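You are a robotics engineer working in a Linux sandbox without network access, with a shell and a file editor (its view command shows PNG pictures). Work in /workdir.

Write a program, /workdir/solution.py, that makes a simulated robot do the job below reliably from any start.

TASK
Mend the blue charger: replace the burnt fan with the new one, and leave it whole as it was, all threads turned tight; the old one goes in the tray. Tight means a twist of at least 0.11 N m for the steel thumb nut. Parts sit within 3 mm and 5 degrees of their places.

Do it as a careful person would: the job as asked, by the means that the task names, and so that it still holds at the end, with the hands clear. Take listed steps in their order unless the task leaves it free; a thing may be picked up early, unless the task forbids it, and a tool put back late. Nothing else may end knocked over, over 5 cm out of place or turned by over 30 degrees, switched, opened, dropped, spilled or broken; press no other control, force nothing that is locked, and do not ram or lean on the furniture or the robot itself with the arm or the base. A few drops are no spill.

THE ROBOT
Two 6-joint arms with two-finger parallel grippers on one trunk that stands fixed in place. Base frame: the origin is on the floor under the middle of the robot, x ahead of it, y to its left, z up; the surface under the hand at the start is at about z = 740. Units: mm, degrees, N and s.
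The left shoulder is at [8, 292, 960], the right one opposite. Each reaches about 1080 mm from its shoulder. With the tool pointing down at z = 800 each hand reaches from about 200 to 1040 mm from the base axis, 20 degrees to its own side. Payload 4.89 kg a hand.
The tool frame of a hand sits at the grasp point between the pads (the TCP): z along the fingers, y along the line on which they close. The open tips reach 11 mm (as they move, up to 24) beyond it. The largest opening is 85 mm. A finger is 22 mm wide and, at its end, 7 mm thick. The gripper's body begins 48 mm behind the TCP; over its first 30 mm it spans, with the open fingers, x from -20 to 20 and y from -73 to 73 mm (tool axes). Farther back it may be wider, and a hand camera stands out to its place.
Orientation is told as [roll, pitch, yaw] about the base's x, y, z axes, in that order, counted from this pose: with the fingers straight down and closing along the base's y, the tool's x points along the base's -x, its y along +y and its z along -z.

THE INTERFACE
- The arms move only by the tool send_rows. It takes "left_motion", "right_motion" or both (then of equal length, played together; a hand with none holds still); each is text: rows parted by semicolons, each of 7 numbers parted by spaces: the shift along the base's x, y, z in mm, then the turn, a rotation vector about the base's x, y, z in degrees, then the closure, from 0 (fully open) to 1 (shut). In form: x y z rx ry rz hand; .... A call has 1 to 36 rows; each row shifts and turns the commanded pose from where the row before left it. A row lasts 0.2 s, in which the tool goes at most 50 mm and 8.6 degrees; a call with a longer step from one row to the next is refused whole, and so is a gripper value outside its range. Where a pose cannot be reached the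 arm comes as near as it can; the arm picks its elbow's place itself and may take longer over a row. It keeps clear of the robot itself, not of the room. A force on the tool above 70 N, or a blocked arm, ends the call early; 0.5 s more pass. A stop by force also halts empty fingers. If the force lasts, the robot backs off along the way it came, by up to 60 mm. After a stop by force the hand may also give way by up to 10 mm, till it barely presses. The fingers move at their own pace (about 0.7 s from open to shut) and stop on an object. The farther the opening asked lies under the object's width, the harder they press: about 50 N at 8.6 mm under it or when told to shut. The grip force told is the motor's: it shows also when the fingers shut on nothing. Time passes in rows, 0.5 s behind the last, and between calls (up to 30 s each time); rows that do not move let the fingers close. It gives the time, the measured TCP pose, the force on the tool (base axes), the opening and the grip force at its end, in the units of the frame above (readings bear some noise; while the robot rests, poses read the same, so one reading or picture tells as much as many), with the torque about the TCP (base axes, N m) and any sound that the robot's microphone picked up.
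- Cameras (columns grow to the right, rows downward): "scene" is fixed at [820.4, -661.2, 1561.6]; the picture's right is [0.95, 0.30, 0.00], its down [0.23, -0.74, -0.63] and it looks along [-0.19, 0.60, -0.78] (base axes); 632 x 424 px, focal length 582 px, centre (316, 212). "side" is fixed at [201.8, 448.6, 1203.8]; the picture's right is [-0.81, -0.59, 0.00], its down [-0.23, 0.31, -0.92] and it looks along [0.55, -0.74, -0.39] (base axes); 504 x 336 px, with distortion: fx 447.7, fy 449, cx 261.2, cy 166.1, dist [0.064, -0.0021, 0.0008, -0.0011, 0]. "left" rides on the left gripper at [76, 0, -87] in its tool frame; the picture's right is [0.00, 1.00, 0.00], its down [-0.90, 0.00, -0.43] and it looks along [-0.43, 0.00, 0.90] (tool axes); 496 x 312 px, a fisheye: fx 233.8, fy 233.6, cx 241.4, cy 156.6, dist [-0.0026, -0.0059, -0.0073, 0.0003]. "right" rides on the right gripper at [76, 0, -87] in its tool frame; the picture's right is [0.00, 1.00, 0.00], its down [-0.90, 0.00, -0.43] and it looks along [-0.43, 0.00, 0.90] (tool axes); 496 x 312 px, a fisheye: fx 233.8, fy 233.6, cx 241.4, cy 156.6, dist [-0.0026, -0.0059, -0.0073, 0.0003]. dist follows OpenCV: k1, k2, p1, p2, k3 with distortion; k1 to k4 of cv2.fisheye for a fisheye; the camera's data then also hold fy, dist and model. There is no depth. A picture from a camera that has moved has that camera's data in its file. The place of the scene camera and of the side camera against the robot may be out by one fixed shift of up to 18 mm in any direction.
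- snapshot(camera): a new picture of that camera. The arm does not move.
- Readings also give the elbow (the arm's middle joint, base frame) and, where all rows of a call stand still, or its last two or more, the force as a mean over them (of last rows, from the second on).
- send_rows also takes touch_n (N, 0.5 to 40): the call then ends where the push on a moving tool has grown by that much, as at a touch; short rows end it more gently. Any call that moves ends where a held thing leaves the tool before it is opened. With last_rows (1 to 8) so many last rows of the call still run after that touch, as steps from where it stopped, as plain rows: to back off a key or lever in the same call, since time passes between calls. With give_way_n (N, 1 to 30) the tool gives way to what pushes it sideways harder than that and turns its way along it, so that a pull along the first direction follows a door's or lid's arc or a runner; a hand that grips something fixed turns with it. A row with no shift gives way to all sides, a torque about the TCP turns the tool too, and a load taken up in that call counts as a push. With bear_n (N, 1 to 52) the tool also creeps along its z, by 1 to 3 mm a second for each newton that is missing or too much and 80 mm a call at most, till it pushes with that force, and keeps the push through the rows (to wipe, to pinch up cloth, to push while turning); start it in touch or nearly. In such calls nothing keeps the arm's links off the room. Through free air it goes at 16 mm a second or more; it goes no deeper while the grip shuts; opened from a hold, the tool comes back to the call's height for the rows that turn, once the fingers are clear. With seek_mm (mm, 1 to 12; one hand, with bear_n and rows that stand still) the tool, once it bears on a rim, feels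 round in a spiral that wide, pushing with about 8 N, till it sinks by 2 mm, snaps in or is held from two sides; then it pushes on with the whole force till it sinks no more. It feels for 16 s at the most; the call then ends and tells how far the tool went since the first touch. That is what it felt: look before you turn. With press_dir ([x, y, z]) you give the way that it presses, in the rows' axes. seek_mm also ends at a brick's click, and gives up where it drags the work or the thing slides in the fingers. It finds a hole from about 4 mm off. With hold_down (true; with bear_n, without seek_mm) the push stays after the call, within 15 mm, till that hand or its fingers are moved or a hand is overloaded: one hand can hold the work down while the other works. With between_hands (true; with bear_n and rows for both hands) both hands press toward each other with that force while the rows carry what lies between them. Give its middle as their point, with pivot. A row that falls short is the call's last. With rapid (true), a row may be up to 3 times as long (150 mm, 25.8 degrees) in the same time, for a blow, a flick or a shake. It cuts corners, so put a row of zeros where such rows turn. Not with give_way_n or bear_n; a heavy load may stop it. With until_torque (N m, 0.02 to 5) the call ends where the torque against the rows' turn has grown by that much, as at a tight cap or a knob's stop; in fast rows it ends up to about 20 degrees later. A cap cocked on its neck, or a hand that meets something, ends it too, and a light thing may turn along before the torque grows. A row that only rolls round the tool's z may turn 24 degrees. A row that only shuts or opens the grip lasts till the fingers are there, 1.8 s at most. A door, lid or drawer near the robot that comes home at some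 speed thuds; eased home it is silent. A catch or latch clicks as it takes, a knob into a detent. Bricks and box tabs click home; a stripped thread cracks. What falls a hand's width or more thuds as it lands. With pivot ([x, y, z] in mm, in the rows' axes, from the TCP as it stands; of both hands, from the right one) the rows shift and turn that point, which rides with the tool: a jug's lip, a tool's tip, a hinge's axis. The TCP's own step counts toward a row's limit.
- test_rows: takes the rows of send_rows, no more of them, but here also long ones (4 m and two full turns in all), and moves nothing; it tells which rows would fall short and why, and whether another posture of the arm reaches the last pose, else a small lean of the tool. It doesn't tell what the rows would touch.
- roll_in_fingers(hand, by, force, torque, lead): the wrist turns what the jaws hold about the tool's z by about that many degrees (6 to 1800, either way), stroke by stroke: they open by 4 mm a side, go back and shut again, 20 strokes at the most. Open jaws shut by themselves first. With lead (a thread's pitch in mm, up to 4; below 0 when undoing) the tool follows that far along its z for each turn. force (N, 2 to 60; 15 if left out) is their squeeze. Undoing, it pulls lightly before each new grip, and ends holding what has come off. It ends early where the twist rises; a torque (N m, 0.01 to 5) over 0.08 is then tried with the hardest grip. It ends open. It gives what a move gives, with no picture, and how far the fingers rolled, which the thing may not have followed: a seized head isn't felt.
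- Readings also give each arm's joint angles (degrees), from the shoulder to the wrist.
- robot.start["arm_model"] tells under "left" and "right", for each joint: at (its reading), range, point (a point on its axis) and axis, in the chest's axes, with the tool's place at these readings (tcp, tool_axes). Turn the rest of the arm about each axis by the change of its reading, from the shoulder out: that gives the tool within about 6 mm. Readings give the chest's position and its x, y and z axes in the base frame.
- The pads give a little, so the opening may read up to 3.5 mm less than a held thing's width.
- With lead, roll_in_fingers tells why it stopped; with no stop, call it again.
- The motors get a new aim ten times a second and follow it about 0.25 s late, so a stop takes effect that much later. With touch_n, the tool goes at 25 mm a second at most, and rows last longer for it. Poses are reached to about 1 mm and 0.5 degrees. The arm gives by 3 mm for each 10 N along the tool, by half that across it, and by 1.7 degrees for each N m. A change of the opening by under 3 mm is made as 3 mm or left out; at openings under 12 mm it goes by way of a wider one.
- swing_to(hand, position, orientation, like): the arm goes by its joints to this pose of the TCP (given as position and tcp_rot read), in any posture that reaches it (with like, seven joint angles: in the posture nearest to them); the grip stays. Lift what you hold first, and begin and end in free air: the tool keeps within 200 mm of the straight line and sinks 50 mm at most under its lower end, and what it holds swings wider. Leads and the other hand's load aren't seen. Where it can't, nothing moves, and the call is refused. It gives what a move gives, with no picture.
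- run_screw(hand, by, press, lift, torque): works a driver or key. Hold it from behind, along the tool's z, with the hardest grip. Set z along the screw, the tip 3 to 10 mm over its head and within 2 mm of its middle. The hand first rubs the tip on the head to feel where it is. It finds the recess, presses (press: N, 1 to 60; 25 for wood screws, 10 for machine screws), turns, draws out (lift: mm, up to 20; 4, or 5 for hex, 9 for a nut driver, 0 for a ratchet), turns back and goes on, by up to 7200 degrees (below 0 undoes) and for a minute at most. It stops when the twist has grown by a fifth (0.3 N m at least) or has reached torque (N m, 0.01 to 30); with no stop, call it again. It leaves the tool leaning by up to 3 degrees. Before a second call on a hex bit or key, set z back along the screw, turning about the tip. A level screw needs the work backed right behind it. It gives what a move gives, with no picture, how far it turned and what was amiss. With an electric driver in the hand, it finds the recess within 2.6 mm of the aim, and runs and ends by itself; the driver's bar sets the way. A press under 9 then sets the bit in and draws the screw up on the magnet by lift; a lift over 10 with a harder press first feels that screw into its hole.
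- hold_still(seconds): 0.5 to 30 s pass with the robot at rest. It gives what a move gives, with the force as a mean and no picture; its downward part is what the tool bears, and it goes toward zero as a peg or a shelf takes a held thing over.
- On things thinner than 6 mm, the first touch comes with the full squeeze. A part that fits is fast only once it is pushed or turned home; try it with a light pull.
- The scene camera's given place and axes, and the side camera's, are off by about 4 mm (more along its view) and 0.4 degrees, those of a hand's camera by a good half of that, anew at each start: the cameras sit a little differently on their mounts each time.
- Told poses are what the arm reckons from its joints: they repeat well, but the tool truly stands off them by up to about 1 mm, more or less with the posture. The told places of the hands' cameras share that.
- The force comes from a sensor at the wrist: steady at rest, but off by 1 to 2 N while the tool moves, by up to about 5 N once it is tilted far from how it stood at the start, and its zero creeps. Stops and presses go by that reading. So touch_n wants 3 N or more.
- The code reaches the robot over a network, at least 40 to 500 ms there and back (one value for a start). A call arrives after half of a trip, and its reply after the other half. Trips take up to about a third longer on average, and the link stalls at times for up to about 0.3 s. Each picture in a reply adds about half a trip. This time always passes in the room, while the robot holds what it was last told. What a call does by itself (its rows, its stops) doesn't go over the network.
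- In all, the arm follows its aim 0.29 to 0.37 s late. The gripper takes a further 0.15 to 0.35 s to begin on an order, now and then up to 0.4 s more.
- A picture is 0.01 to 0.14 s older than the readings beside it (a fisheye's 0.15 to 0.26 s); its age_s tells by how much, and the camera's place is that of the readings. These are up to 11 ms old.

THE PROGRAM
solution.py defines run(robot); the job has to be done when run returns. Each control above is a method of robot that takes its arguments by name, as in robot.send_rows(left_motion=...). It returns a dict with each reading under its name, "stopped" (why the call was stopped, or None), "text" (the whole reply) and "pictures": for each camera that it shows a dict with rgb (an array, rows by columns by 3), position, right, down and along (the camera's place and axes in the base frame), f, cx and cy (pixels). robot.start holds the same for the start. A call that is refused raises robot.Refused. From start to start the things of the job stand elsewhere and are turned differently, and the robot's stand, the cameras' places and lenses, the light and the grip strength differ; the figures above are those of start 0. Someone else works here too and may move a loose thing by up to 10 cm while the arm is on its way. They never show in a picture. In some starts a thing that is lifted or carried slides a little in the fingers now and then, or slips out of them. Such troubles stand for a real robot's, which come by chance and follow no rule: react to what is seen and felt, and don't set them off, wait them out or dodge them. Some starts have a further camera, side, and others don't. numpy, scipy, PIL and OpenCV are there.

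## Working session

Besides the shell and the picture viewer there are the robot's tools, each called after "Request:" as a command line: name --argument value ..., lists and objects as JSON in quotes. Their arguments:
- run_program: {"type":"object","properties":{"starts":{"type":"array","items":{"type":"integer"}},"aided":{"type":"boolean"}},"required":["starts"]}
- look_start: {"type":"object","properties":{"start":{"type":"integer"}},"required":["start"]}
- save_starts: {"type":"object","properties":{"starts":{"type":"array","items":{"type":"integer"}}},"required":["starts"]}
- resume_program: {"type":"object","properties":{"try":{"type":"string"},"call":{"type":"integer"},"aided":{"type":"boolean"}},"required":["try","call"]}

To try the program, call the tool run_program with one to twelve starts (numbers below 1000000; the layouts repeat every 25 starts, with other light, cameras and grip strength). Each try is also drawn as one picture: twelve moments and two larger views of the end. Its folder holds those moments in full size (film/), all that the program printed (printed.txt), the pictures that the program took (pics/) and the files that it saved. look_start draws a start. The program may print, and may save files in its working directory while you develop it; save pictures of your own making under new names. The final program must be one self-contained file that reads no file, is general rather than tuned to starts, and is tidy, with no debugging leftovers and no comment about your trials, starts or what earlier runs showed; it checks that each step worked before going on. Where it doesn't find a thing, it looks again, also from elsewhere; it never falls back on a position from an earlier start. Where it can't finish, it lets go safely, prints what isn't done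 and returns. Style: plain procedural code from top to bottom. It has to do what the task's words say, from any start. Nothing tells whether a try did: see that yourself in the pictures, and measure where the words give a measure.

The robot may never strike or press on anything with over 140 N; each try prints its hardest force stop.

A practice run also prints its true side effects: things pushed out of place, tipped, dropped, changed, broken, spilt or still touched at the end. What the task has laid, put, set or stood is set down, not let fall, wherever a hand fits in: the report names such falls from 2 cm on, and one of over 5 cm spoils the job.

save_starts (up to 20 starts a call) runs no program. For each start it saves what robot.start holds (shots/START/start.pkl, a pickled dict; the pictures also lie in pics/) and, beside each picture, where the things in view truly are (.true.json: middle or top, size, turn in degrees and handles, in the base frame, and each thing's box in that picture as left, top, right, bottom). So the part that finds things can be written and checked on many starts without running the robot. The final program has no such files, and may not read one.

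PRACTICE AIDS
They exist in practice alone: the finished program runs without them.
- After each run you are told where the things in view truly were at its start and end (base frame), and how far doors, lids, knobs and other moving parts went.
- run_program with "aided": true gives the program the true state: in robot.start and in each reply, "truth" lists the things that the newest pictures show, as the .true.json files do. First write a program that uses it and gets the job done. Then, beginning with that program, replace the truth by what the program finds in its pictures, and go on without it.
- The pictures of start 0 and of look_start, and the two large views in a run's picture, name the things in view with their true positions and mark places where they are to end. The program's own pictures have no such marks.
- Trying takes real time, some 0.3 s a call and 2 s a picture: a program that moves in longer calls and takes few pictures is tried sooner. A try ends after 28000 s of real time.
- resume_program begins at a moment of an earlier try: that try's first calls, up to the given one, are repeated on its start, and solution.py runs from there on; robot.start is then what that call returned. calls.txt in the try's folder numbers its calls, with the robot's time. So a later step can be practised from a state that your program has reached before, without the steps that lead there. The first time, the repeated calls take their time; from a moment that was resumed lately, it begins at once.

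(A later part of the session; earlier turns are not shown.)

```bash
cd /workdir/dev; cat p3_vision.py
```

```text
# ---------------------------------------------------------------- cameras

def mounted(picture, mount):
    """The camera of a picture, put right by the mount's error (shift, turn; camera axes)."""
    axes = Rotation.from_matrix(np.array([picture['right'], picture['down'], picture['along']]).T).as_matrix()
    return {'pose': (np.array(picture['position']) + axes @ mount[:3], axes @ turn(mount[3:])),
            'focal': np.array([picture['f'], picture.get('fy', picture['f'])]),
            'centre': np.array([picture['cx'], picture['cy']]),
            'fisheye': picture.get('model') == 'fisheye',
            'dist': np.array(picture.get('dist', np.zeros(5)), float)}


def make_view(picture, tool, width, mount):
    """A picture with its camera, the hand's pose and the channels that edges are sought in."""
    view = mounted(picture, mount)
    rgb = picture['rgb'].astype(np.float32)
    smooth = cv2.GaussianBlur(rgb, (0, 0), 0.6)
    grey = smooth.mean(2)
    view.update(picture=picture, tool=tool, width=width, rgb=rgb, soft=cv2.GaussianBlur(rgb, (0, 0), 1.1), boxes=[],
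                channels=np.dstack([grey, smooth[..., 2] - smooth[..., 0]]))
    return view


def look(robot):
    picture = robot.snapshot(camera='right')['pictures']['right']
    hand = state['hand']
    view = make_view(picture, (hand[0], hand[1] @ TOOL_DOWN), state['width'], state['mount'])
    if state['held']:
        low, high = BOXES[kind(state['held'])]
        view['boxes'].append((compose(hand, state['grip']), np.subtract(low, (4, 1, 5)), np.add(high, (4, 1, 1))))
    return view


def project(view, points):
    q = local(view['pose'], points)
    k = view['dist']
    if view['fisheye']:
        r = np.hypot(q[..., 0], q[..., 1]) + 1e-9
        t = np.arctan2(r, q[..., 2])
        s = t * t
        scale = np.where(t < 1.4, t * (1 + s * (k[0] + s * (k[1] + s * (k[2] + s * k[3])))), 9.0) / r
        uv = q[..., :2] * scale[..., None]
    else:
        uv = q[..., :2] / np.maximum(q[..., 2:], 1.0)
        u, v = uv[..., 0], uv[..., 1]
        s = np.minimum(u * u + v * v, 3.0)
        radial = 1 + s * (k[0] + s * (k[1] + s * k[4]))
        uv = np.stack([u * radial + 2 * k[2] * u * v + k[3] * (s + 2 * u * u),
                       v * radial + k[2] * (s + 2 * v * v) + 2 * k[3] * u * v], -1)
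    return uv * view['focal'] + view['centre']


def sight_lines(view, pixels):
    """The directions in which the hand's fisheye sees these pixels."""
    flat = (pixels - view['centre']) / view['focal']
    bent = angle = np.linalg.norm(flat, axis=1, keepdims=True) + 1e-9
    for _ in range(4):
        angle = bent / np.polyval(np.r_[view['dist'][3::-1], 1], angle ** 2)
    return np.hstack([flat / bent * np.sin(angle), np.cos(angle)]) @ view['pose'][1].T


def sample(image, uv):
    uv = uv.astype(np.float32)
    return cv2.remap(image, uv[..., 0], uv[..., 1], cv2.INTER_CUBIC, borderMode=cv2.BORDER_REPLICATE)


def behind_box(view, points, pose, low, high):
    """Which points a box (corners low and high in the frame of pose) hides from the camera."""
    eye = local(pose, view['pose'][0])
    ray = local(pose, points) - eye
    ray = np.where(np.abs(ray) < 1e-9, 1e-9, ray)
    a, b = (np.array(low) - eye) / ray, (np.array(high) - eye) / ray
    enter, leave = np.minimum(a, b).max(-1), np.maximum(a, b).min(-1)
    return (enter < leave) & (enter < 1) & (leave > 0)


def visible(view, points, boxes=()):
    """Which points lie in the picture, with neither the gripper nor one of the boxes before them."""
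    uv = project(view, points)
    rows, cols = view['rgb'].shape[:2]
    seen = (uv[..., 0] > 4) & (uv[..., 0] < cols - 5) & (uv[..., 1] > 4) & (uv[..., 1] < rows - 5)
    seen &= np.linalg.norm((uv - view['centre']) / view['focal'], axis=-1) < 1.0
    gap, tip = view['width'] / 2 - 0.5, tip_reach(view['width']) + 2
    hand = [((-13, gap, -50), (13, gap + 12, tip)), ((-21, gap + 3, -70), (21, 82, tip - 30))]
    hand += [((a[0], -b[1], a[2]), (b[0], -a[1], b[2])) for a, b in hand] + [((-21, -82, -90), (21, 82, -47))]
    for box in [(view['tool'], low, high) for low, high in hand] + view['boxes'] + list(boxes):
        seen &= ~behind_box(view, points, *box)
    return seen


def plane_grid(pose, half, step):
    """Points of a square patch of a pose's xy plane; x runs along the columns, y along the rows."""
    ticks = np.arange(-half, half + step / 2, step)
    x, y = np.meshgrid(ticks, ticks)
    return place(pose, np.stack([x, y, np.zeros_like(x)], -1))


# ---------------------------------------------------------------- edge models
# A row of a model is one point of an edge: place (3), normal in the part's plane (2), how the
# picture changes along that normal, and when the edge counts.

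BRIGHTER, DARKER, LESS_BLUE, BLUER, ANY_CHANGE = range(5)
ALWAYS, WALL_HIDDEN, WALL_SHOWN = range(3)


def ring(x, y, z, radius, change, when=ALWAYS, count=None):
    a = np.linspace(0, 2 * math.pi, count or max(14, int(3.5 * radius)), endpoint=False) + 0.1
    return np.array([[x + radius * c, y + radius * s, z, c, s, change, when] for c, s in zip(np.cos(a), np.sin(a))])


def frame(x0, x1, y0, y1, z, change, when=ALWAYS, corner=3.0):
    rows = []
    for x in np.arange(x0 + corner, x1 - corner + 0.01, 2.0):
        rows += [[x, y0, z, 0, -1, change, when], [x, y1, z, 0, 1, change, when]]
    for y in np.arange(y0 + corner, y1 - corner + 0.01, 2.0):
        rows += [[x0, y, z, -1, 0, change, when], [x1, y, z, 1, 0, change, when]]
    return np.array(rows)


def corner_holes(z, signs=((1, 1), (-1, -1), (1, -1), (-1, 1))):
    return np.vstack([ring(25 * x, 25 * y, z, 2.05, BRIGHTER, count=20) for x, y in signs])


def grille(z):
    """The bars and rings of the guard, lighter than what lies behind them."""
    rows = np.vstack([ring(0, 0, z, r + 1.15 * side, DARKER if side > 0 else BRIGHTER) for r in (11, 17, 23) for side in (-1, 1)])
    rows = rows[np.abs(rows[:, :2]).min(1) > 2.5]
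    bars = []
    for along in (-26, -20, -14, -8, 8, 14, 20, 26):
        for side in (-1, 1):
            bars += [[along, 1.15 * side, z, 0, side, DARKER, ALWAYS], [1.15 * side, along, z, side, 0, DARKER, ALWAYS]]
    return np.vstack([rows, bars])


def square(z, change):
    return frame(-30, 30, -30, 30, z, change, WALL_HIDDEN, 5)


FREE_CORNERS = ((1, -1), (-1, 1))
CASE = frame(-87.7, 87.7, -54.0, 54.0, -4, LESS_BLUE, WALL_HIDDEN, 7)
LABEL = frame(-81.3, -40.6, -18.3, 18.3, -0.4, BLUER)
HUB = ring(0, 0, 23.6, 11.25, LESS_BLUE)
BORE = ring(0, 0, 14, 2.25, BRIGHTER, count=20)
HELD_MODELS = {
    'cover': corner_holes(18.5),
    'guard': corner_holes(8.5),
    'filter': corner_holes(10),
    'new fan': np.vstack([corner_holes(25), HUB]),
    'old fan': corner_holes(25),
    'nut': BORE,
}
LOOSE_MODELS = {
    'charger': np.vstack([CASE, LABEL]),
    'tray': np.vstack([frame(-52, 52, -60, 60, 24, BLUER, WALL_HIDDEN, 8), frame(-52, 52, -60, 60, 0, BLUER, WALL_SHOWN, 8)]),
    'cover': np.vstack([HELD_MODELS['cover'], square(18, ANY_CHANGE)]),
    'guard': np.vstack([HELD_MODELS['guard'], square(8, ANY_CHANGE)]),
    'filter': np.vstack([HELD_MODELS['filter'], square(10, ANY_CHANGE)]),
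    'new fan': np.vstack([HELD_MODELS['new fan'], square(25, ANY_CHANGE)]),
    'old fan': np.vstack([HELD_MODELS['old fan'], square(25, ANY_CHANGE)]),
    'nut': np.vstack([BORE, ring(0, 0, 14, 7.8, ANY_CHANGE, WALL_HIDDEN)]),
}
STACK_MODELS = {
    None: ring(0, 0, 0.2, 26.7, BLUER),
    'old fan': np.vstack([corner_holes(25, FREE_CORNERS), square(25, BLUER)[::3]]),
    'new fan': np.vstack([corner_holes(25, FREE_CORNERS), HUB]),
    'filter': np.vstack([corner_holes(35, FREE_CORNERS), square(35, DARKER)[::3]]),
    'guard': np.vstack([corner_holes(43.5, FREE_CORNERS), grille(43.3)]),
}
STACK_MODELS['cover'] = STACK_MODELS['guard']
PLATE_FACE = np.vstack([corner_holes(0), frame(-30, 30, -30, 30, 0, ANY_CHANGE, corner=5)[::2],
                        ring(0, 0, 0, 26.7, ANY_CHANGE, count=40)])
NUT_SIDE = np.vstack([frame(-1, 7, -7.9, 7.9, 8, LESS_BLUE, corner=1), frame(-7, -1, -4, 4, 8, LESS_BLUE, corner=1)])
# The ways in which a nut stands on the mat: its edges, the yaws to try, and its pose in the model's frame.
NUT_STANCES = (
    (np.vstack([BORE, ring(0, 0, 14, 7.8, LESS_BLUE, WALL_HIDDEN, 60)]), 0, flat_pose(0, 0, 0, 0)),
    (np.vstack([BORE, ring(0, 0, 8, 7.8, LESS_BLUE, WALL_HIDDEN, 60)]), 0, pitched(flat_pose(0, 0, 14, 0), 180)),
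    (NUT_SIDE[(NUT_SIDE[:, 0] != -1) | (np.abs(NUT_SIDE[:, 1]) > 5)], range(-180, 180, 6), pitched(flat_pose(-7, 0, 8, 0), 90)),
)


def in_sight(view, model, pose, boxes=()):
    """The rows of a model whose edges can be seen at this pose."""
    points = place(pose, model[:, :3])
    normals = model[:, 3:5] @ pose[1][:, :2].T
    facing = np.sum((view['pose'][0] - points) * normals, 1)
    use = visible(view, points + 1.5 * normals, boxes) & visible(view, points - 1.5 * normals, boxes)
    return model[use & np.choose(model[:, 6].astype(int), [True, facing < 0, facing > 0])]


def changes(kinds, step):
    """Steps in the picture's channels, each read as the kind of change that its edge should show."""
    grey, blue = step[..., 0], step[..., 1]
    return np.choose(kinds.astype(int), [grey, -grey, -blue, blue, np.hypot(grey, blue)])


def best_match(views, model, pose, ranges, boxes=()):
    """Try a grid of poses round this one: ranges gives the shifts along its axes and the turns about them.

    Gives the pose at which the model's edges show best in the views, and how well, up to 1."""
    grid = np.stack(np.meshgrid(*ranges), -1).reshape(-1, 6).astype(float)
    turns, scores = turn(grid[:, 3:]), []
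    for view in views:
        rows = in_sight(view, model, pose, boxes)
        if len(rows) < 12:
            continue
        sides = []
        for side in (-1.2, 1.2):
            points = rows[:, :3] + side * np.pad(rows[:, 3:5], ((0, 0), (0, 1)))
            points = np.einsum('gij,pj->gpi', turns, points) + grid[:, None, :3]
            sides.append(sample(view['channels'], project(view, place(pose, points))))
        level = (sides[0][..., 0] + sides[1][..., 0]) / 2 + 10
        scores.append(np.tanh(changes(rows[:, 5], sides[1] - sides[0]) / (0.25 * level)).mean(1))
    if not scores:
        return pose, 0.0
    scores = np.mean(scores, 0)
    best = (scores - 0.002 * np.linalg.norm(grid / np.maximum(1, np.abs(grid).max(0) / 12), axis=1)).argmax()
    return compose(pose, (grid[best, :3], turns[best])), float(scores[best])


def match_edges(view, model, pose, reach, boxes=()):
    """Seek each model point's edge in the picture, within reach pixels along its normal.

    Gives the rows of the model that are in sight, their pixels, the normals there and the edges' strengths."""
    model = in_sight(view, model, pose, boxes)
    points, normals = place(pose, model[:, :3]), model[:, 3:5] @ pose[1][:, :2].T
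    if not len(model):
        return model, np.zeros((0, 2)), np.zeros((0, 2)), np.zeros(0)
    uv = project(view, points)
    across = (project(view, points + 0.2 * np.cross(pose[1][:, 2], normals)) - uv)[:, ::-1] * [1, -1]
    across *= np.sign(np.sum(across * (project(view, points + 0.2 * normals) - uv), 1))[:, None]
    across /= np.linalg.norm(across, axis=1, keepdims=True) + 1e-12
    steps = np.arange(-reach - 0.75, reach + 0.76, 0.25)
    profile = sample(view['channels'], uv[:, None] + steps[None, :, None] * across[:, None])
    response, steps = changes(model[:, 5:6], profile[:, 4:] - profile[:, :-4]), steps[2:-2]
    peak = (response[:, 1:-1] >= response[:, :-2]) & (response[:, 1:-1] >= response[:, 2:])
    score = np.where(peak, response[:, 1:-1] * (1 - 0.4 * (steps[1:-1] / reach) ** 2), 0)
    best, rows = score.argmax(1) + 1, np.arange(len(model))
    before, top, after = (response[rows, best + k] for k in (-1, 0, 1))
    shift = steps[best] + 0.25 * np.clip(0.5 * (after - before) / (2 * top - before - after + 1e-6), -1, 1)
    return model, uv + shift[:, None] * across, across, np.where(score.max(1) > 0, top, 0)


def misses(view, pose, matches):
    """How far, in pixels, the model's points lie from the edges matched to them."""
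    model, pixels, across, _ = matches
    return np.sum((project(view, place(pose, model[:, :3])) - pixels) * across, 1)


def fit_edges(view, model, pose, spread, boxes=(), reaches=(3, 2, 2)):
    """Fit a pose to the picture. spread tells how far it may be off along and about its own axes.

    Gives the pose and the share of the points in sight that found their edge."""
    def changed(by):
        return compose(pose, (by[:3], turn(by[3:])))

    spread = np.maximum(np.array(spread, float), 1e-3)
    change = np.zeros(6)
    for reach in reaches:
        matches = match_edges(view, model, changed(change), reach, boxes)
        if len(matches[0]) < 12:
            return pose, 0.0
        trust = np.clip(matches[3] / 8, 0, 1) ** 2
        for width in (reach, 0.6 * reach, 0.45 * reach):
            miss = misses(view, changed(change), matches)
            slopes = np.column_stack([(misses(view, changed(change + 0.01 * e), matches) - miss) / 0.01 for e in np.eye(6)])
            weight = trust * np.clip(1 - (miss / (1.5 * width)) ** 2, 0, 1) ** 2 / 0.4 ** 2
            normal = slopes.T @ (weight[:, None] * slopes) + np.diag(spread ** -2)
            change -= np.linalg.solve(normal, slopes.T @ (weight * miss) + change / spread ** 2)
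    good = (np.abs(misses(view, changed(change), matches)) < 0.8) & (matches[3] > 2)
    return changed(change), float(good.mean())
```

```bash
cd /workdir/dev; cat p4_find.py
```

```text
# ---------------------------------------------------------------- colours
# How a thing looks from above: a patch of some colour on a ground of another, the patch's half sizes
# and its height in the thing's frame, and the yaws to try. The new fan is known by its hub.

LOOKS = {
    'charger': ('blue', 'mat', (88, 54), 0, range(0, 180, 5)),
    'tray': ('yellow', 'mat', (52, 60), 13, range(0, 180, 5)),
    'new fan': ('azure', 'black', (10, 10), 24, [0]),
    'old fan': ('brown', 'mat', (30, 30), 20, range(0, 90, 6)),
    'nut': ('pale', 'mat', (8, 8), 11, [0]),
}


def tones(rgb):
    """Lightness, coolness and greenness, on a scale where the light's colour only adds a constant."""
    red, green, blue = np.moveaxis(np.log(np.maximum(rgb, 0) + 4), -1, 0)
    return np.stack([green, blue - red, green - (red + blue) / 2], -1)


def ramp(value, low, high):
    return np.clip((value - low) / (high - low), 0, 1)


def colours(view, points):
    """How much each point of a grid looks like each colour, judged against the mat's."""
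    light, cool, green = np.moveaxis(tones(sample(view['soft'], project(view, points))) - state['mat'], -1, 0)
    lit = ramp(light, -1.5, -1.1)
    tan = ramp(np.hypot(cool, 2 * green), 0.26, 0.16)
    return {'mat': tan * lit,
            'bare mat': tan * ramp(light, -0.9, -0.6),
            'blue': ramp(cool, 0.55, 0.8) * ramp(light, -2.0, -1.6),
            'yellow': ramp(cool, -0.4, -0.7) * ramp(green, 0.15, 0.3),
            'azure': ramp(cool, 0.85, 1.1) * ramp(green, -0.08, -0.02) * lit,
            'black': 1 - lit,
            'brown': ramp(light, -0.5, -0.9) * ramp(cool, 0.4, 0.2),
            'pale': lit * ramp(cool, 0.04, 0.24) * ramp(cool, 0.9, 0.7)}


def area_grid(z):
    return plane_grid(flat_pose(*AREA_MIDDLE, z, 0), AREA_HALF, CELL)


def learn_mat(views):
    """The mat's colour is the commonest one in the middle of the work area."""
    points = plane_grid(flat_pose(*AREA_MIDDLE, MAT_Z, 0), 170, 4)
    seen = np.vstack([tones(sample(view['soft'], project(view, points)))[visible(view, points)] for view in views])
    seen = seen[(seen[:, 0] > math.log(45)) & (seen[:, 1] > -1) & (seen[:, 1] < 0.3)]
    if len(seen) < 200:
        raise Failed('the mat is not to be seen')
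    tone = np.median(seen, 0)
    for width in (0.2, 0.12, 0.08):
        tone = np.median(seen[np.abs(seen[:, 1] - tone[1]) < width], 0)
    state['mat'] = tone


def map_mat(views):
    """Note where the mat is bare, where things can stand on it, and the foot of the board behind it."""
    points = area_grid(MAT_Z)
    like = np.max([colours(view, points)['bare mat'] * visible(view, points) for view in views], 0)
    patches = cv2.morphologyEx((like > 0.8).astype(np.uint8), cv2.MORPH_OPEN, np.ones((7, 7), np.uint8))
    _, labels, sizes, middles = cv2.connectedComponentsWithStats(patches, connectivity=4)
    off_middle = np.linalg.norm(middles * CELL - AREA_HALF, axis=1)
    bare = (patches > 0) & ((sizes[:, cv2.CC_STAT_AREA] > 1500) & (off_middle < 250))[labels]
    if not bare.any():
        raise Failed('the mat is not to be seen')
    rows = bare.any(1)
    x, y = np.where(bare, points[..., 0], 0).max(1)[rows], points[rows, 0, 1]
    foot = least_squares(lambda line: line[0] + line[1] * y - x, [np.median(x), 0], loss='cauchy', f_scale=6).x
    whole = cv2.fillConvexPoly(np.zeros_like(patches), cv2.convexHull(cv2.findNonZero(bare.astype(np.uint8))), 1)
    area = (cv2.dilate(whole, np.ones((25, 25), np.uint8)) > 0) & (points[..., 0] < foot[0] + foot[1] * points[..., 1])
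    state.update(bare=bare, foot=foot, area=area)


def search(views, name):
    """The place in the views that looks most like this thing standing on the mat: its pose and a score."""
    colour, ground, half, top, yaws = LOOKS[kind(name)]
    z = MAT_Z - BOXES[kind(name)][0][2]
    points = area_grid(z + top)
    seen = np.array([visible(view, points) for view in views])
    found = [colours(view, points) for view in views]
    like, like_ground = ((np.sum([each[key] for each in found] * seen, 0) / np.maximum(seen.sum(0), 1)).astype(np.float32)
                         for key in (colour, ground))
    for other, pose in state['things'].items():
        if kind(name) == 'nut' and other not in state['astray'] and other not in ('charger', 'tray'):
            like *= np.abs(local(pose, points)[..., :2]).max(-1) > BOXES[kind(other)][1][0] + 5
    best = None, 0.0
    for yaw in yaws:
        patch = plane_grid(flat_pose(0, 0, 0, -yaw), CELL * math.ceil(np.linalg.norm(np.add(half, 16)) / CELL), CELL)
        beyond = (np.abs(patch[..., :2]) - half).max(-1)
        inside = ramp(beyond, CELL / 2, -CELL / 2)
        around = ramp(beyond, 16, 16 - CELL) - inside
        inside, around = inside / inside.sum(), around / around.sum()
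        stands_out, on_ground = (cv2.filter2D(image, -1, zone, borderType=cv2.BORDER_CONSTANT)
                                 for image, zone in ((like, inside - around), (like_ground, around)))
        scores = stands_out * (0.3 + 0.7 * on_ground) * state['area']
        cell = np.unravel_index(scores.argmax(), scores.shape)
        if scores[cell] > best[1]:
            best = flat_pose(*points[cell][:2], z, yaw), float(scores[cell])
    return best


# ---------------------------------------------------------------- room for the hand

def stack_boxes(charger):
    """Boxes round what sits on the studs."""
    boxes = [(charger, (-31, -31, 0), (31, 31, SEAT_Z[name] + height(name) - DECK_Z - 1)) for name in state['stack'][-1:]]
    return boxes + [(charger, np.r_[STUDS[nut], 43] - (8, 8, 0), np.r_[STUDS[nut], 56] + (8, 8, 0)) for nut in state['nuts']]


def clearance(hand, opening, spared=None):
    """The least distance from the fingers, the hand, its camera and the wrist to the board and the things."""
    side, tip = opening / 2, tip_reach(opening)
    outline = [(11, side, -tip), (11, side + 8, -tip), (12, side + 12, 5), (15, side + 27, 30), (20, 73, 48), (20, 35, 48)]
    outline = [(a * x, b * y, z) for x, y, z in outline for a in (-1, 0, 1) for b in (-1, 1)]
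    outline += [(x, y, 62) for x in (-55, -80, -105) for y in (-28, 0, 28)]
    points = place(hand, outline + [(0, 0, z) for z in (110, 175, HAND_LENGTH)])
    inward = (state['shoulder'] - points[-1]) * (1, 1, 0)
    points = np.vstack([points, points[-1] + 100 * inward / np.linalg.norm(inward)])
    radii = np.r_[np.zeros(len(outline)), 48, 55, 70, 70]
    foot = state['foot'][0] + state['foot'][1] * points[:, 1]
    gaps = [(points[:, 2] - MAT_Z + BOARD_SLOPE * (foot - points[:, 0])) / math.hypot(1, BOARD_SLOPE)]
    boxes = [(pose, *BOXES[kind(name)]) for name, pose in state['things'].items() if name != spared]
    if 'charger' in state['things'] and spared != 'charger':
        charger = state['things']['charger']
        boxes += stack_boxes(charger) + [(charger, np.r_[stud, 0] - 5, np.r_[stud, 48] + 5) for stud in STUDS.values()]
    for pose, low, high in boxes:
        inside = local(pose, points)
        beyond = np.maximum(low - inside, inside - high)
        gaps.append(np.linalg.norm(np.maximum(beyond, 0), axis=1) + np.minimum(beyond.max(1), 0))
    return float(np.min(gaps - radii))


def merit(hand, opening, spared=None):
    """How well a pose suits the hand: room round it, easy reach, little turning, the wrist off its limits."""
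    reached = within_reach(hand)
    wrist, room = wrist_angle(reached), clearance(reached, opening, spared)
    return (min(room, 25) + 12 * min(room, 0) - 0.3 * max(0, stretch(hand) - ARM_LENGTH)
            - 0.02 * abs(wrist - state['wrist']) - 100 * (abs(wrist) > WRIST_LIMIT + 5))


# ---------------------------------------------------------------- finding things

LOOKOUTS = ((635, -120), (835, -120), (700, -280), (700, 60), (850, -280), (850, 60), (560, -200), (560, 0))
SHIFTS = np.arange(-9, 9.1, 1.5)


def measure(view, name, guess):
    """The pose of a thing that stands near the guessed one, or None if it does not show there."""
    model = LOOSE_MODELS[kind(name)]
    boxes = stack_boxes(guess) if name == 'charger' else []
    twists = 0 if kind(name) == 'nut' else range(-45, 45, 3) if 'fan' in name else np.arange(-6, 6.1, 1.5)
    ranges = [SHIFTS, SHIFTS, 0, 0, 0, twists]
    pose, score = best_match([view], model, guess, ranges, boxes)
    if name == 'tray':
        pose, score = max((pose, score), best_match([view], model, turned(guess, 90), ranges), key=lambda match: match[1])
    if name == 'charger' and len(in_sight(view, LABEL, pose, boxes)) > 30:
        if best_match([view], LABEL, pose, [SHIFTS[4:-4], SHIFTS[4:-4], 0, 0, 0, 0], boxes)[1] < 0.55:
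            pose, score = best_match([view], model, turned(guess, 180), ranges, boxes)
    pose, share = fit_edges(view, model, pose, [2, 2, 0, 0, 0, 0 if kind(name) == 'nut' else 2], boxes)
    log('measure', name, pose, score, share)
    return pose if score > 0.68 and share > 0.3 else None


def viewpoint(name, yaw=None):
    """A pose of the hand that puts its camera over a thing."""
    pose = state['things'][name]

    def facing(angle):
        middle, beyond = pose[0], CAMERA_OFFSET - 25
        if name == 'charger':
            middle, beyond = place(pose, [-25 - 15 * math.cos(math.radians(angle - yaw_of(pose))), 0, 0]), CAMERA_OFFSET
        return flat_pose(*(middle + about_z(angle) @ [beyond, 0, 0])[:2], VIEW_Z, angle)

    if yaw is not None:
        return facing(yaw)
    return max((facing(yaw_of(pose) + angle) for angle in range(0, 360, 90)), key=lambda hand: merit(hand, FULLY_OPEN))


def confirm(robot, name, yaw):
    """Look at a thing from above, and follow it up if it stands elsewhere. Gives the last view, or None."""
    for _ in range(4):
        guess = state['things'][name]
        travel(robot, viewpoint(name, yaw))
        view = look(robot)
        pose = measure(view, name, guess)
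        if pose is None:
            pose, score = search([view], name)
            log('search', name, pose, score)
            if score < 0.15:
                return None
        elif apart(pose, guess) < 12 and abs(wrap(yaw_of(pose) - yaw_of(guess))) < 20:
            state['things'][name] = pose
            return view
        state['things'][name] = pose
    return None


def find(robot, name, yaw=None):
    """Find a thing: where it was last seen, else from one lookout after another. Gives a close view of it."""
    view = name in state['things'] and confirm(robot, name, yaw)
    for spot in LOOKOUTS:
        if view:
            break
        travel(robot, flat_pose(*spot, LOOKOUT_Z, 0))
        pose, score = search([look(robot)], name)
        log('lookout', name, pose, score)
        if score > 0.2:
            state['things'][name] = pose
            view = confirm(robot, name, yaw)
    if not view:
        raise Missing('the %s is not to be found' % name)
    return view


def find_fan(robot, name):
    """Find a loose fan, and turn its pose so that x points to the plug that stands out on one side."""
    view = find(robot, name)
    for angle in (180, 90, 180, None):
        sides = [turned(state['things'][name], quarter) for quarter in (0, 90, 180, 270)]
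        contrast = []
        for side in sides:
            plug, left, right = (tones(sample(view['soft'], project(view, plane_grid(
                compose(side, flat_pose(36.5, y, 8, 0)), 1.5, 1)))).mean((0, 1)) * (0.5, 1, 2) for y in (0, 13, -13))
            contrast.append(min(np.linalg.norm(plug - left), np.linalg.norm(plug - right)))
        log('plug', np.array(contrast))
        second, first = np.sort(contrast)[-2:]
        if first > max(0.15, 2.5 * second):
            state['things'][name] = sides[np.argmax(contrast)]
            return
        if angle:
            view = find(robot, name, yaw_of(state['hand']) + angle)
    raise Failed('the plug of the %s is not to be seen' % name)


def fit_stack(view, top):
    """The charger's pose by its label and by this topmost part of its stack, and how well that part shows."""
    charger = state['things']['charger']
    nuts = stack_boxes(charger)[len(state['stack'][-1:]):]
    charger, _ = fit_edges(view, np.vstack([LABEL, STACK_MODELS[top]]), charger, [1.5, 1.5, 0, 0, 0, 1], nuts)
    _, score = best_match([view], STACK_MODELS[top], charger, [[-0.5, 0, 0.5], [-0.5, 0, 0.5], 0, 0, 0, 0], nuts)
    log('stack', top, charger, score)
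    return charger, score


def find_studs(robot, yaw):
    """Find the charger as finely as its studs need it, with the hand at this yaw. Gives the view."""
    view = find(robot, 'charger', yaw)
    charger, score = fit_stack(view, state['stack'][-1] if state['stack'] else None)
    if score < 0.5:
        raise Failed('the top of the charger does not look as it should')
    state['things']['charger'] = charger
    return view


def survey(robot):
    """Get to know the mat, and roughly where the charger, the tray and the new fan stand."""
    views = []
    for spot in LOOKOUTS[:2]:
        travel(robot, flat_pose(*spot, LOOKOUT_Z, 0))
        views.append(look(robot))
    learn_mat(views)
    map_mat(views)
    for name in ('charger', 'tray', 'new fan'):
        pose, score = max((search([view], name) for view in views), key=lambda found: found[1])
        log('survey', name, pose, score)
        if score > 0.3:
            state['things'][name] = pose
        else:
            find(robot, name)


def fit_mount(views, charger):
    """The camera's mounting error and the charger's pose that best explain several views of it.

    The guard may sit a little off, and the arm may stand a little off its told pose in each view."""
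    model = np.vstack([LABEL, STACK_MODELS['guard']])
    matches = []
    for view in views:
        pose, _ = fit_edges(view, LOOSE_MODELS['charger'], charger, [5, 5, 0, 0, 0, 3], stack_boxes(charger), (8, 5, 3))
        pose, _ = fit_edges(view, model, pose, [2, 2, 3, 0.3, 0.3, 1], stack_boxes(pose))
        matches.append(match_edges(view, model, pose, 2, stack_boxes(pose)))
    spread = np.r_[2.5, 2.5, 4, 0.25, 0.25, 0.25, 50, 50, 50, 0.3, 0.3, 0.4, [0.3, 0.3, 0.3, 0.03, 0.03, 0.08] * len(views)]

    def shifted(pose, by):
        return nudged(pose, np.r_[by[:2], 0, 0, 0, by[2]])

    def pixels_off(x):
        case = shifted(charger, x[6:9])
        guard = shifted(case, x[9:12])
        parts = []
        for view, match, off in zip(views, matches, x[12:].reshape(-1, 6)):
            camera = mounted(view['picture'], x[:6])
            miss = np.where(match[0][:, 2] > 20, misses(camera, nudged(guard, off), match), misses(camera, nudged(case, off), match))
            parts.append(miss * np.clip(match[3] / 8, 0, 1))
        return np.concatenate(parts)

    x = least_squares(lambda x: np.r_[np.arcsinh(pixels_off(x) / 0.5), x / spread], np.zeros(len(spread)), max_nfev=12).x
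    log('fit', np.abs(x[12:].reshape(-1, 6)).max(0), math.sqrt(np.mean(pixels_off(x) ** 2)))
    agreed = math.sqrt(np.mean(pixels_off(x) ** 2)) < 0.8 and np.abs(x / spread).max() < 6
    return x[:6], shifted(charger, x[6:9]), agreed


def calibrate(robot):
    """Find how the camera sits on the hand, from pictures of the charger taken with the wrist turned."""
    for _ in range(3):
        find(robot, 'charger')
        charger, views = state['things']['charger'], []
        side = math.copysign(120, state['wrist'])
        for wrist, high in ((side, False), (side, True), (0, True), (0, False), (-side, False), (-side, True)):
            over = with_wrist(flat_pose(*charger[0][:2], 955 if high else 900, 0), wrist)
            go(robot, compose(over, flat_pose(0, 55 if high else -35, 0, 0)))
            views.append(look(robot))
        for _ in range(2):
            mount, charger, agreed = fit_mount(views, charger)
            views = [make_view(view['picture'], view['tool'], view['width'], mount) for view in views]
        log('mount', mount, charger, agreed)
        if agreed:
            state['mount'], state['things']['charger'] = mount, charger
            return
    raise Failed('the pictures of the charger do not agree')
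```

```bash
cd /workdir/dev; cat p4b_stray.py
```

```text
# ---------------------------------------------------------------- finding what has fallen or been pushed

def circle_round(robot, spot, radius, z):
    """Pictures of a spot from all sides, taken higher up where the hand needs the room."""
    set_fingers(robot, FULLY_OPEN)
    views = []
    for wrist in math.copysign(1, state['wrist']) * np.arange(157.5, -160, -45):
        hand = compose(with_wrist(flat_pose(*spot[:2], z, 0), wrist), flat_pose(-radius, 0, 0, 0))
        while clearance(within_reach(hand), FULLY_OPEN) < 22:
            hand = raised(hand, 10)
        if stretch(within_reach(hand)) <= ARM_LENGTH:
            (go if views else travel)(robot, hand)
            views.append(look(robot))
    return views


def dark_spots(view):
    """The directions in which a view shows small dark spots."""
    light = cv2.GaussianBlur(np.log(view['rgb'].mean(2) + 30), (0, 0), 0.9)
    rims = [cv2.circle(np.zeros((9, 9), np.uint8), (4, 4), radius, 1) for radius in (3, 4)]
    depth = np.max([cv2.erode(light, rim) for rim in rims], 0) - light
    middles = []
    for row, col in zip(*np.nonzero((depth == cv2.dilate(depth, np.ones((5, 5)))) & (depth > 0.035))):
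        patch = cv2.getRectSubPix(light, (7, 7), (float(col), float(row)))
        weight = np.maximum(0, light[row, col] + 0.7 * depth[row, col] - patch)
        middles.append([col, row] + np.array([weight.sum(0), weight.sum(1)]) @ np.arange(-3, 4) / weight.sum())
    lines = sight_lines(view, np.reshape(middles, (-1, 2)))
    return lines[visible(view, view['pose'][0] + 150 * lines)]


def spots_in_space(a, b):
    """The points over the table at which two views both show a dark spot."""
    lines_a, lines_b = dark_spots(a)[:, None], dark_spots(b)[None]
    base, normal = b['pose'][0] - a['pose'][0], np.cross(lines_a, lines_b)
    size = np.sum(normal ** 2, -1) + 1e-9
    far = np.sum(np.cross(base, lines_b) * normal, -1) / size
    points = a['pose'][0] + far[..., None] * lines_a + normal * (normal @ base / size / 2)[..., None]
    meet = (np.abs(normal @ base) < 1.3 * np.sqrt(size)) & (far > 50) & (far < 400)
    return points[meet & (points[..., 2] > MAT_Z - 4) & (points[..., 2] < STUD_Z + 40)]


def square_faces(a, b):
    """Poses of faces whose corner holes two views may show: three holes, or the upper two of a plate on edge."""
    points = spots_in_space(a, b)
    gaps = np.linalg.norm(points[:, None] - points, axis=-1)
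    side, diagonal, high = np.abs(gaps - 50) < 2, np.abs(gaps - 70.7) < 2, np.abs(points[:, 2] - MAT_Z - 55) < 2.5
    holes = [points[[i, k, j]] for i, j in np.argwhere(np.triu(diagonal)) for k in np.flatnonzero(side[i] & side[j])]
    holes += [(points[i], points[k], points[k] - (0, 0, 50)) for i, k in np.argwhere(np.triu(side) & high & high[:, None])]
    for first, corner, last in holes:
        normal = np.cross(first - corner, last - corner)
        normal *= np.sign(normal @ (a['pose'][0] - corner)) / 50
        yield (first + last) / 2, Rotation.align_vectors([normal, first - corner], [[0, 0, 50], [50, 0, 0]])[0].as_matrix()


def plates_in(views):
    """The poses of the guard and the filter, as far as the views show them, however they lie."""
    def before(face):
        return [view for view in views if local(face, view['pose'][0])[2] > 0.35 * math.dist(face[0], view['pose'][0])]

    faces = [best_match(pair, PLATE_FACE, face, [0] * 6) for pair in zip(views, views[1:] + views[:1])
             for face in square_faces(*pair) if len(before(face)) > 1]
    plates, near, bars = {}, (-0.8, 0, 0.8), grille(0)
    any_bars = np.where(np.arange(7) == 5, ANY_CHANGE, bars)
    for face, score in sorted(faces, key=lambda found: -found[1])[:60]:
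        if score < 0.5:
            break
        face, _ = best_match(before(face), PLATE_FACE, face, [near, near, near, 0, 0, 0])
        flush, deep = (np.mean([abs(best_match([view], bars, face, [0, 0, z, 0, 0, 0])[1]) for view in before(face)] or [0])
                       for z in (0, -7.5))
        if max(flush, deep) > 0.2:
            plates.setdefault('guard', compose(face, flat_pose(0, 0, -8.5, 0)) if flush > deep else pitched(face, 180))
        elif best_match(before(face), any_bars, face, [0] * 6)[1] < 0.3:
            plates.setdefault('filter', compose(face, flat_pose(0, 0, -10, 0)))
    return plates


def nut_in(robot, views, nut):
    """The pose of a nut that the views show, upright or not, from a closer look at it."""
    guess, score = search(views, nut)
    log('nut search', guess, score)
    if score < 0.2:
        return {}
    views, near = circle_round(robot, guess[0], 0, MAT_Z + 88), range(-6, 7)
    found = [(*best_match(views, model, guess, [near, near, 0, 0, 0, yaws]), stance) for model, yaws, stance in NUT_STANCES]
    log('nut stances', *[each for match in found for each in match[:2]])
    pose, score, stance = max(found, key=lambda match: match[1])
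    return {nut: compose(pose, stance)} if score > 0.27 else {}


def locate(robot):
    """Find a stray part, round where it was lost or else all over the mat. Of several, gives the highest."""
    lost = sorted(state['astray'])
    if 'fan' in lost[0]:
        find_fan(robot, lost[0])
        return lost[0]
    last_seen = state['things'][lost[0]][0]
    spots = [(last_seen, 0), (last_seen, 60), (state['things']['charger'][0], 0)]
    for spot, wider in spots + [(spot, wider) for wider in (0, 60) for spot in LOOKOUTS]:
        views = circle_round(robot, spot, *((wider, VIEW_Z) if kind(lost[0]) == 'nut' else (90 + wider, TRAVEL_Z)))
        if len(views) < 2:
            continue
        found = nut_in(robot, views, lost[0]) if kind(lost[0]) == 'nut' else plates_in(views)
        found = {name: nearest_quarter(pose, state['things'][name]) for name, pose in found.items() if name in lost}
        log('located', *[each for name, pose in found.items() for each in (name, pose, tilt_of(pose))])
        if found:
            state['things'].update(found)
            return max(found, key=lambda name: place(found[name], corners(name))[:, 2].max())
    raise Missing('the %s is not to be found' % ' or the '.join(lost))
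```

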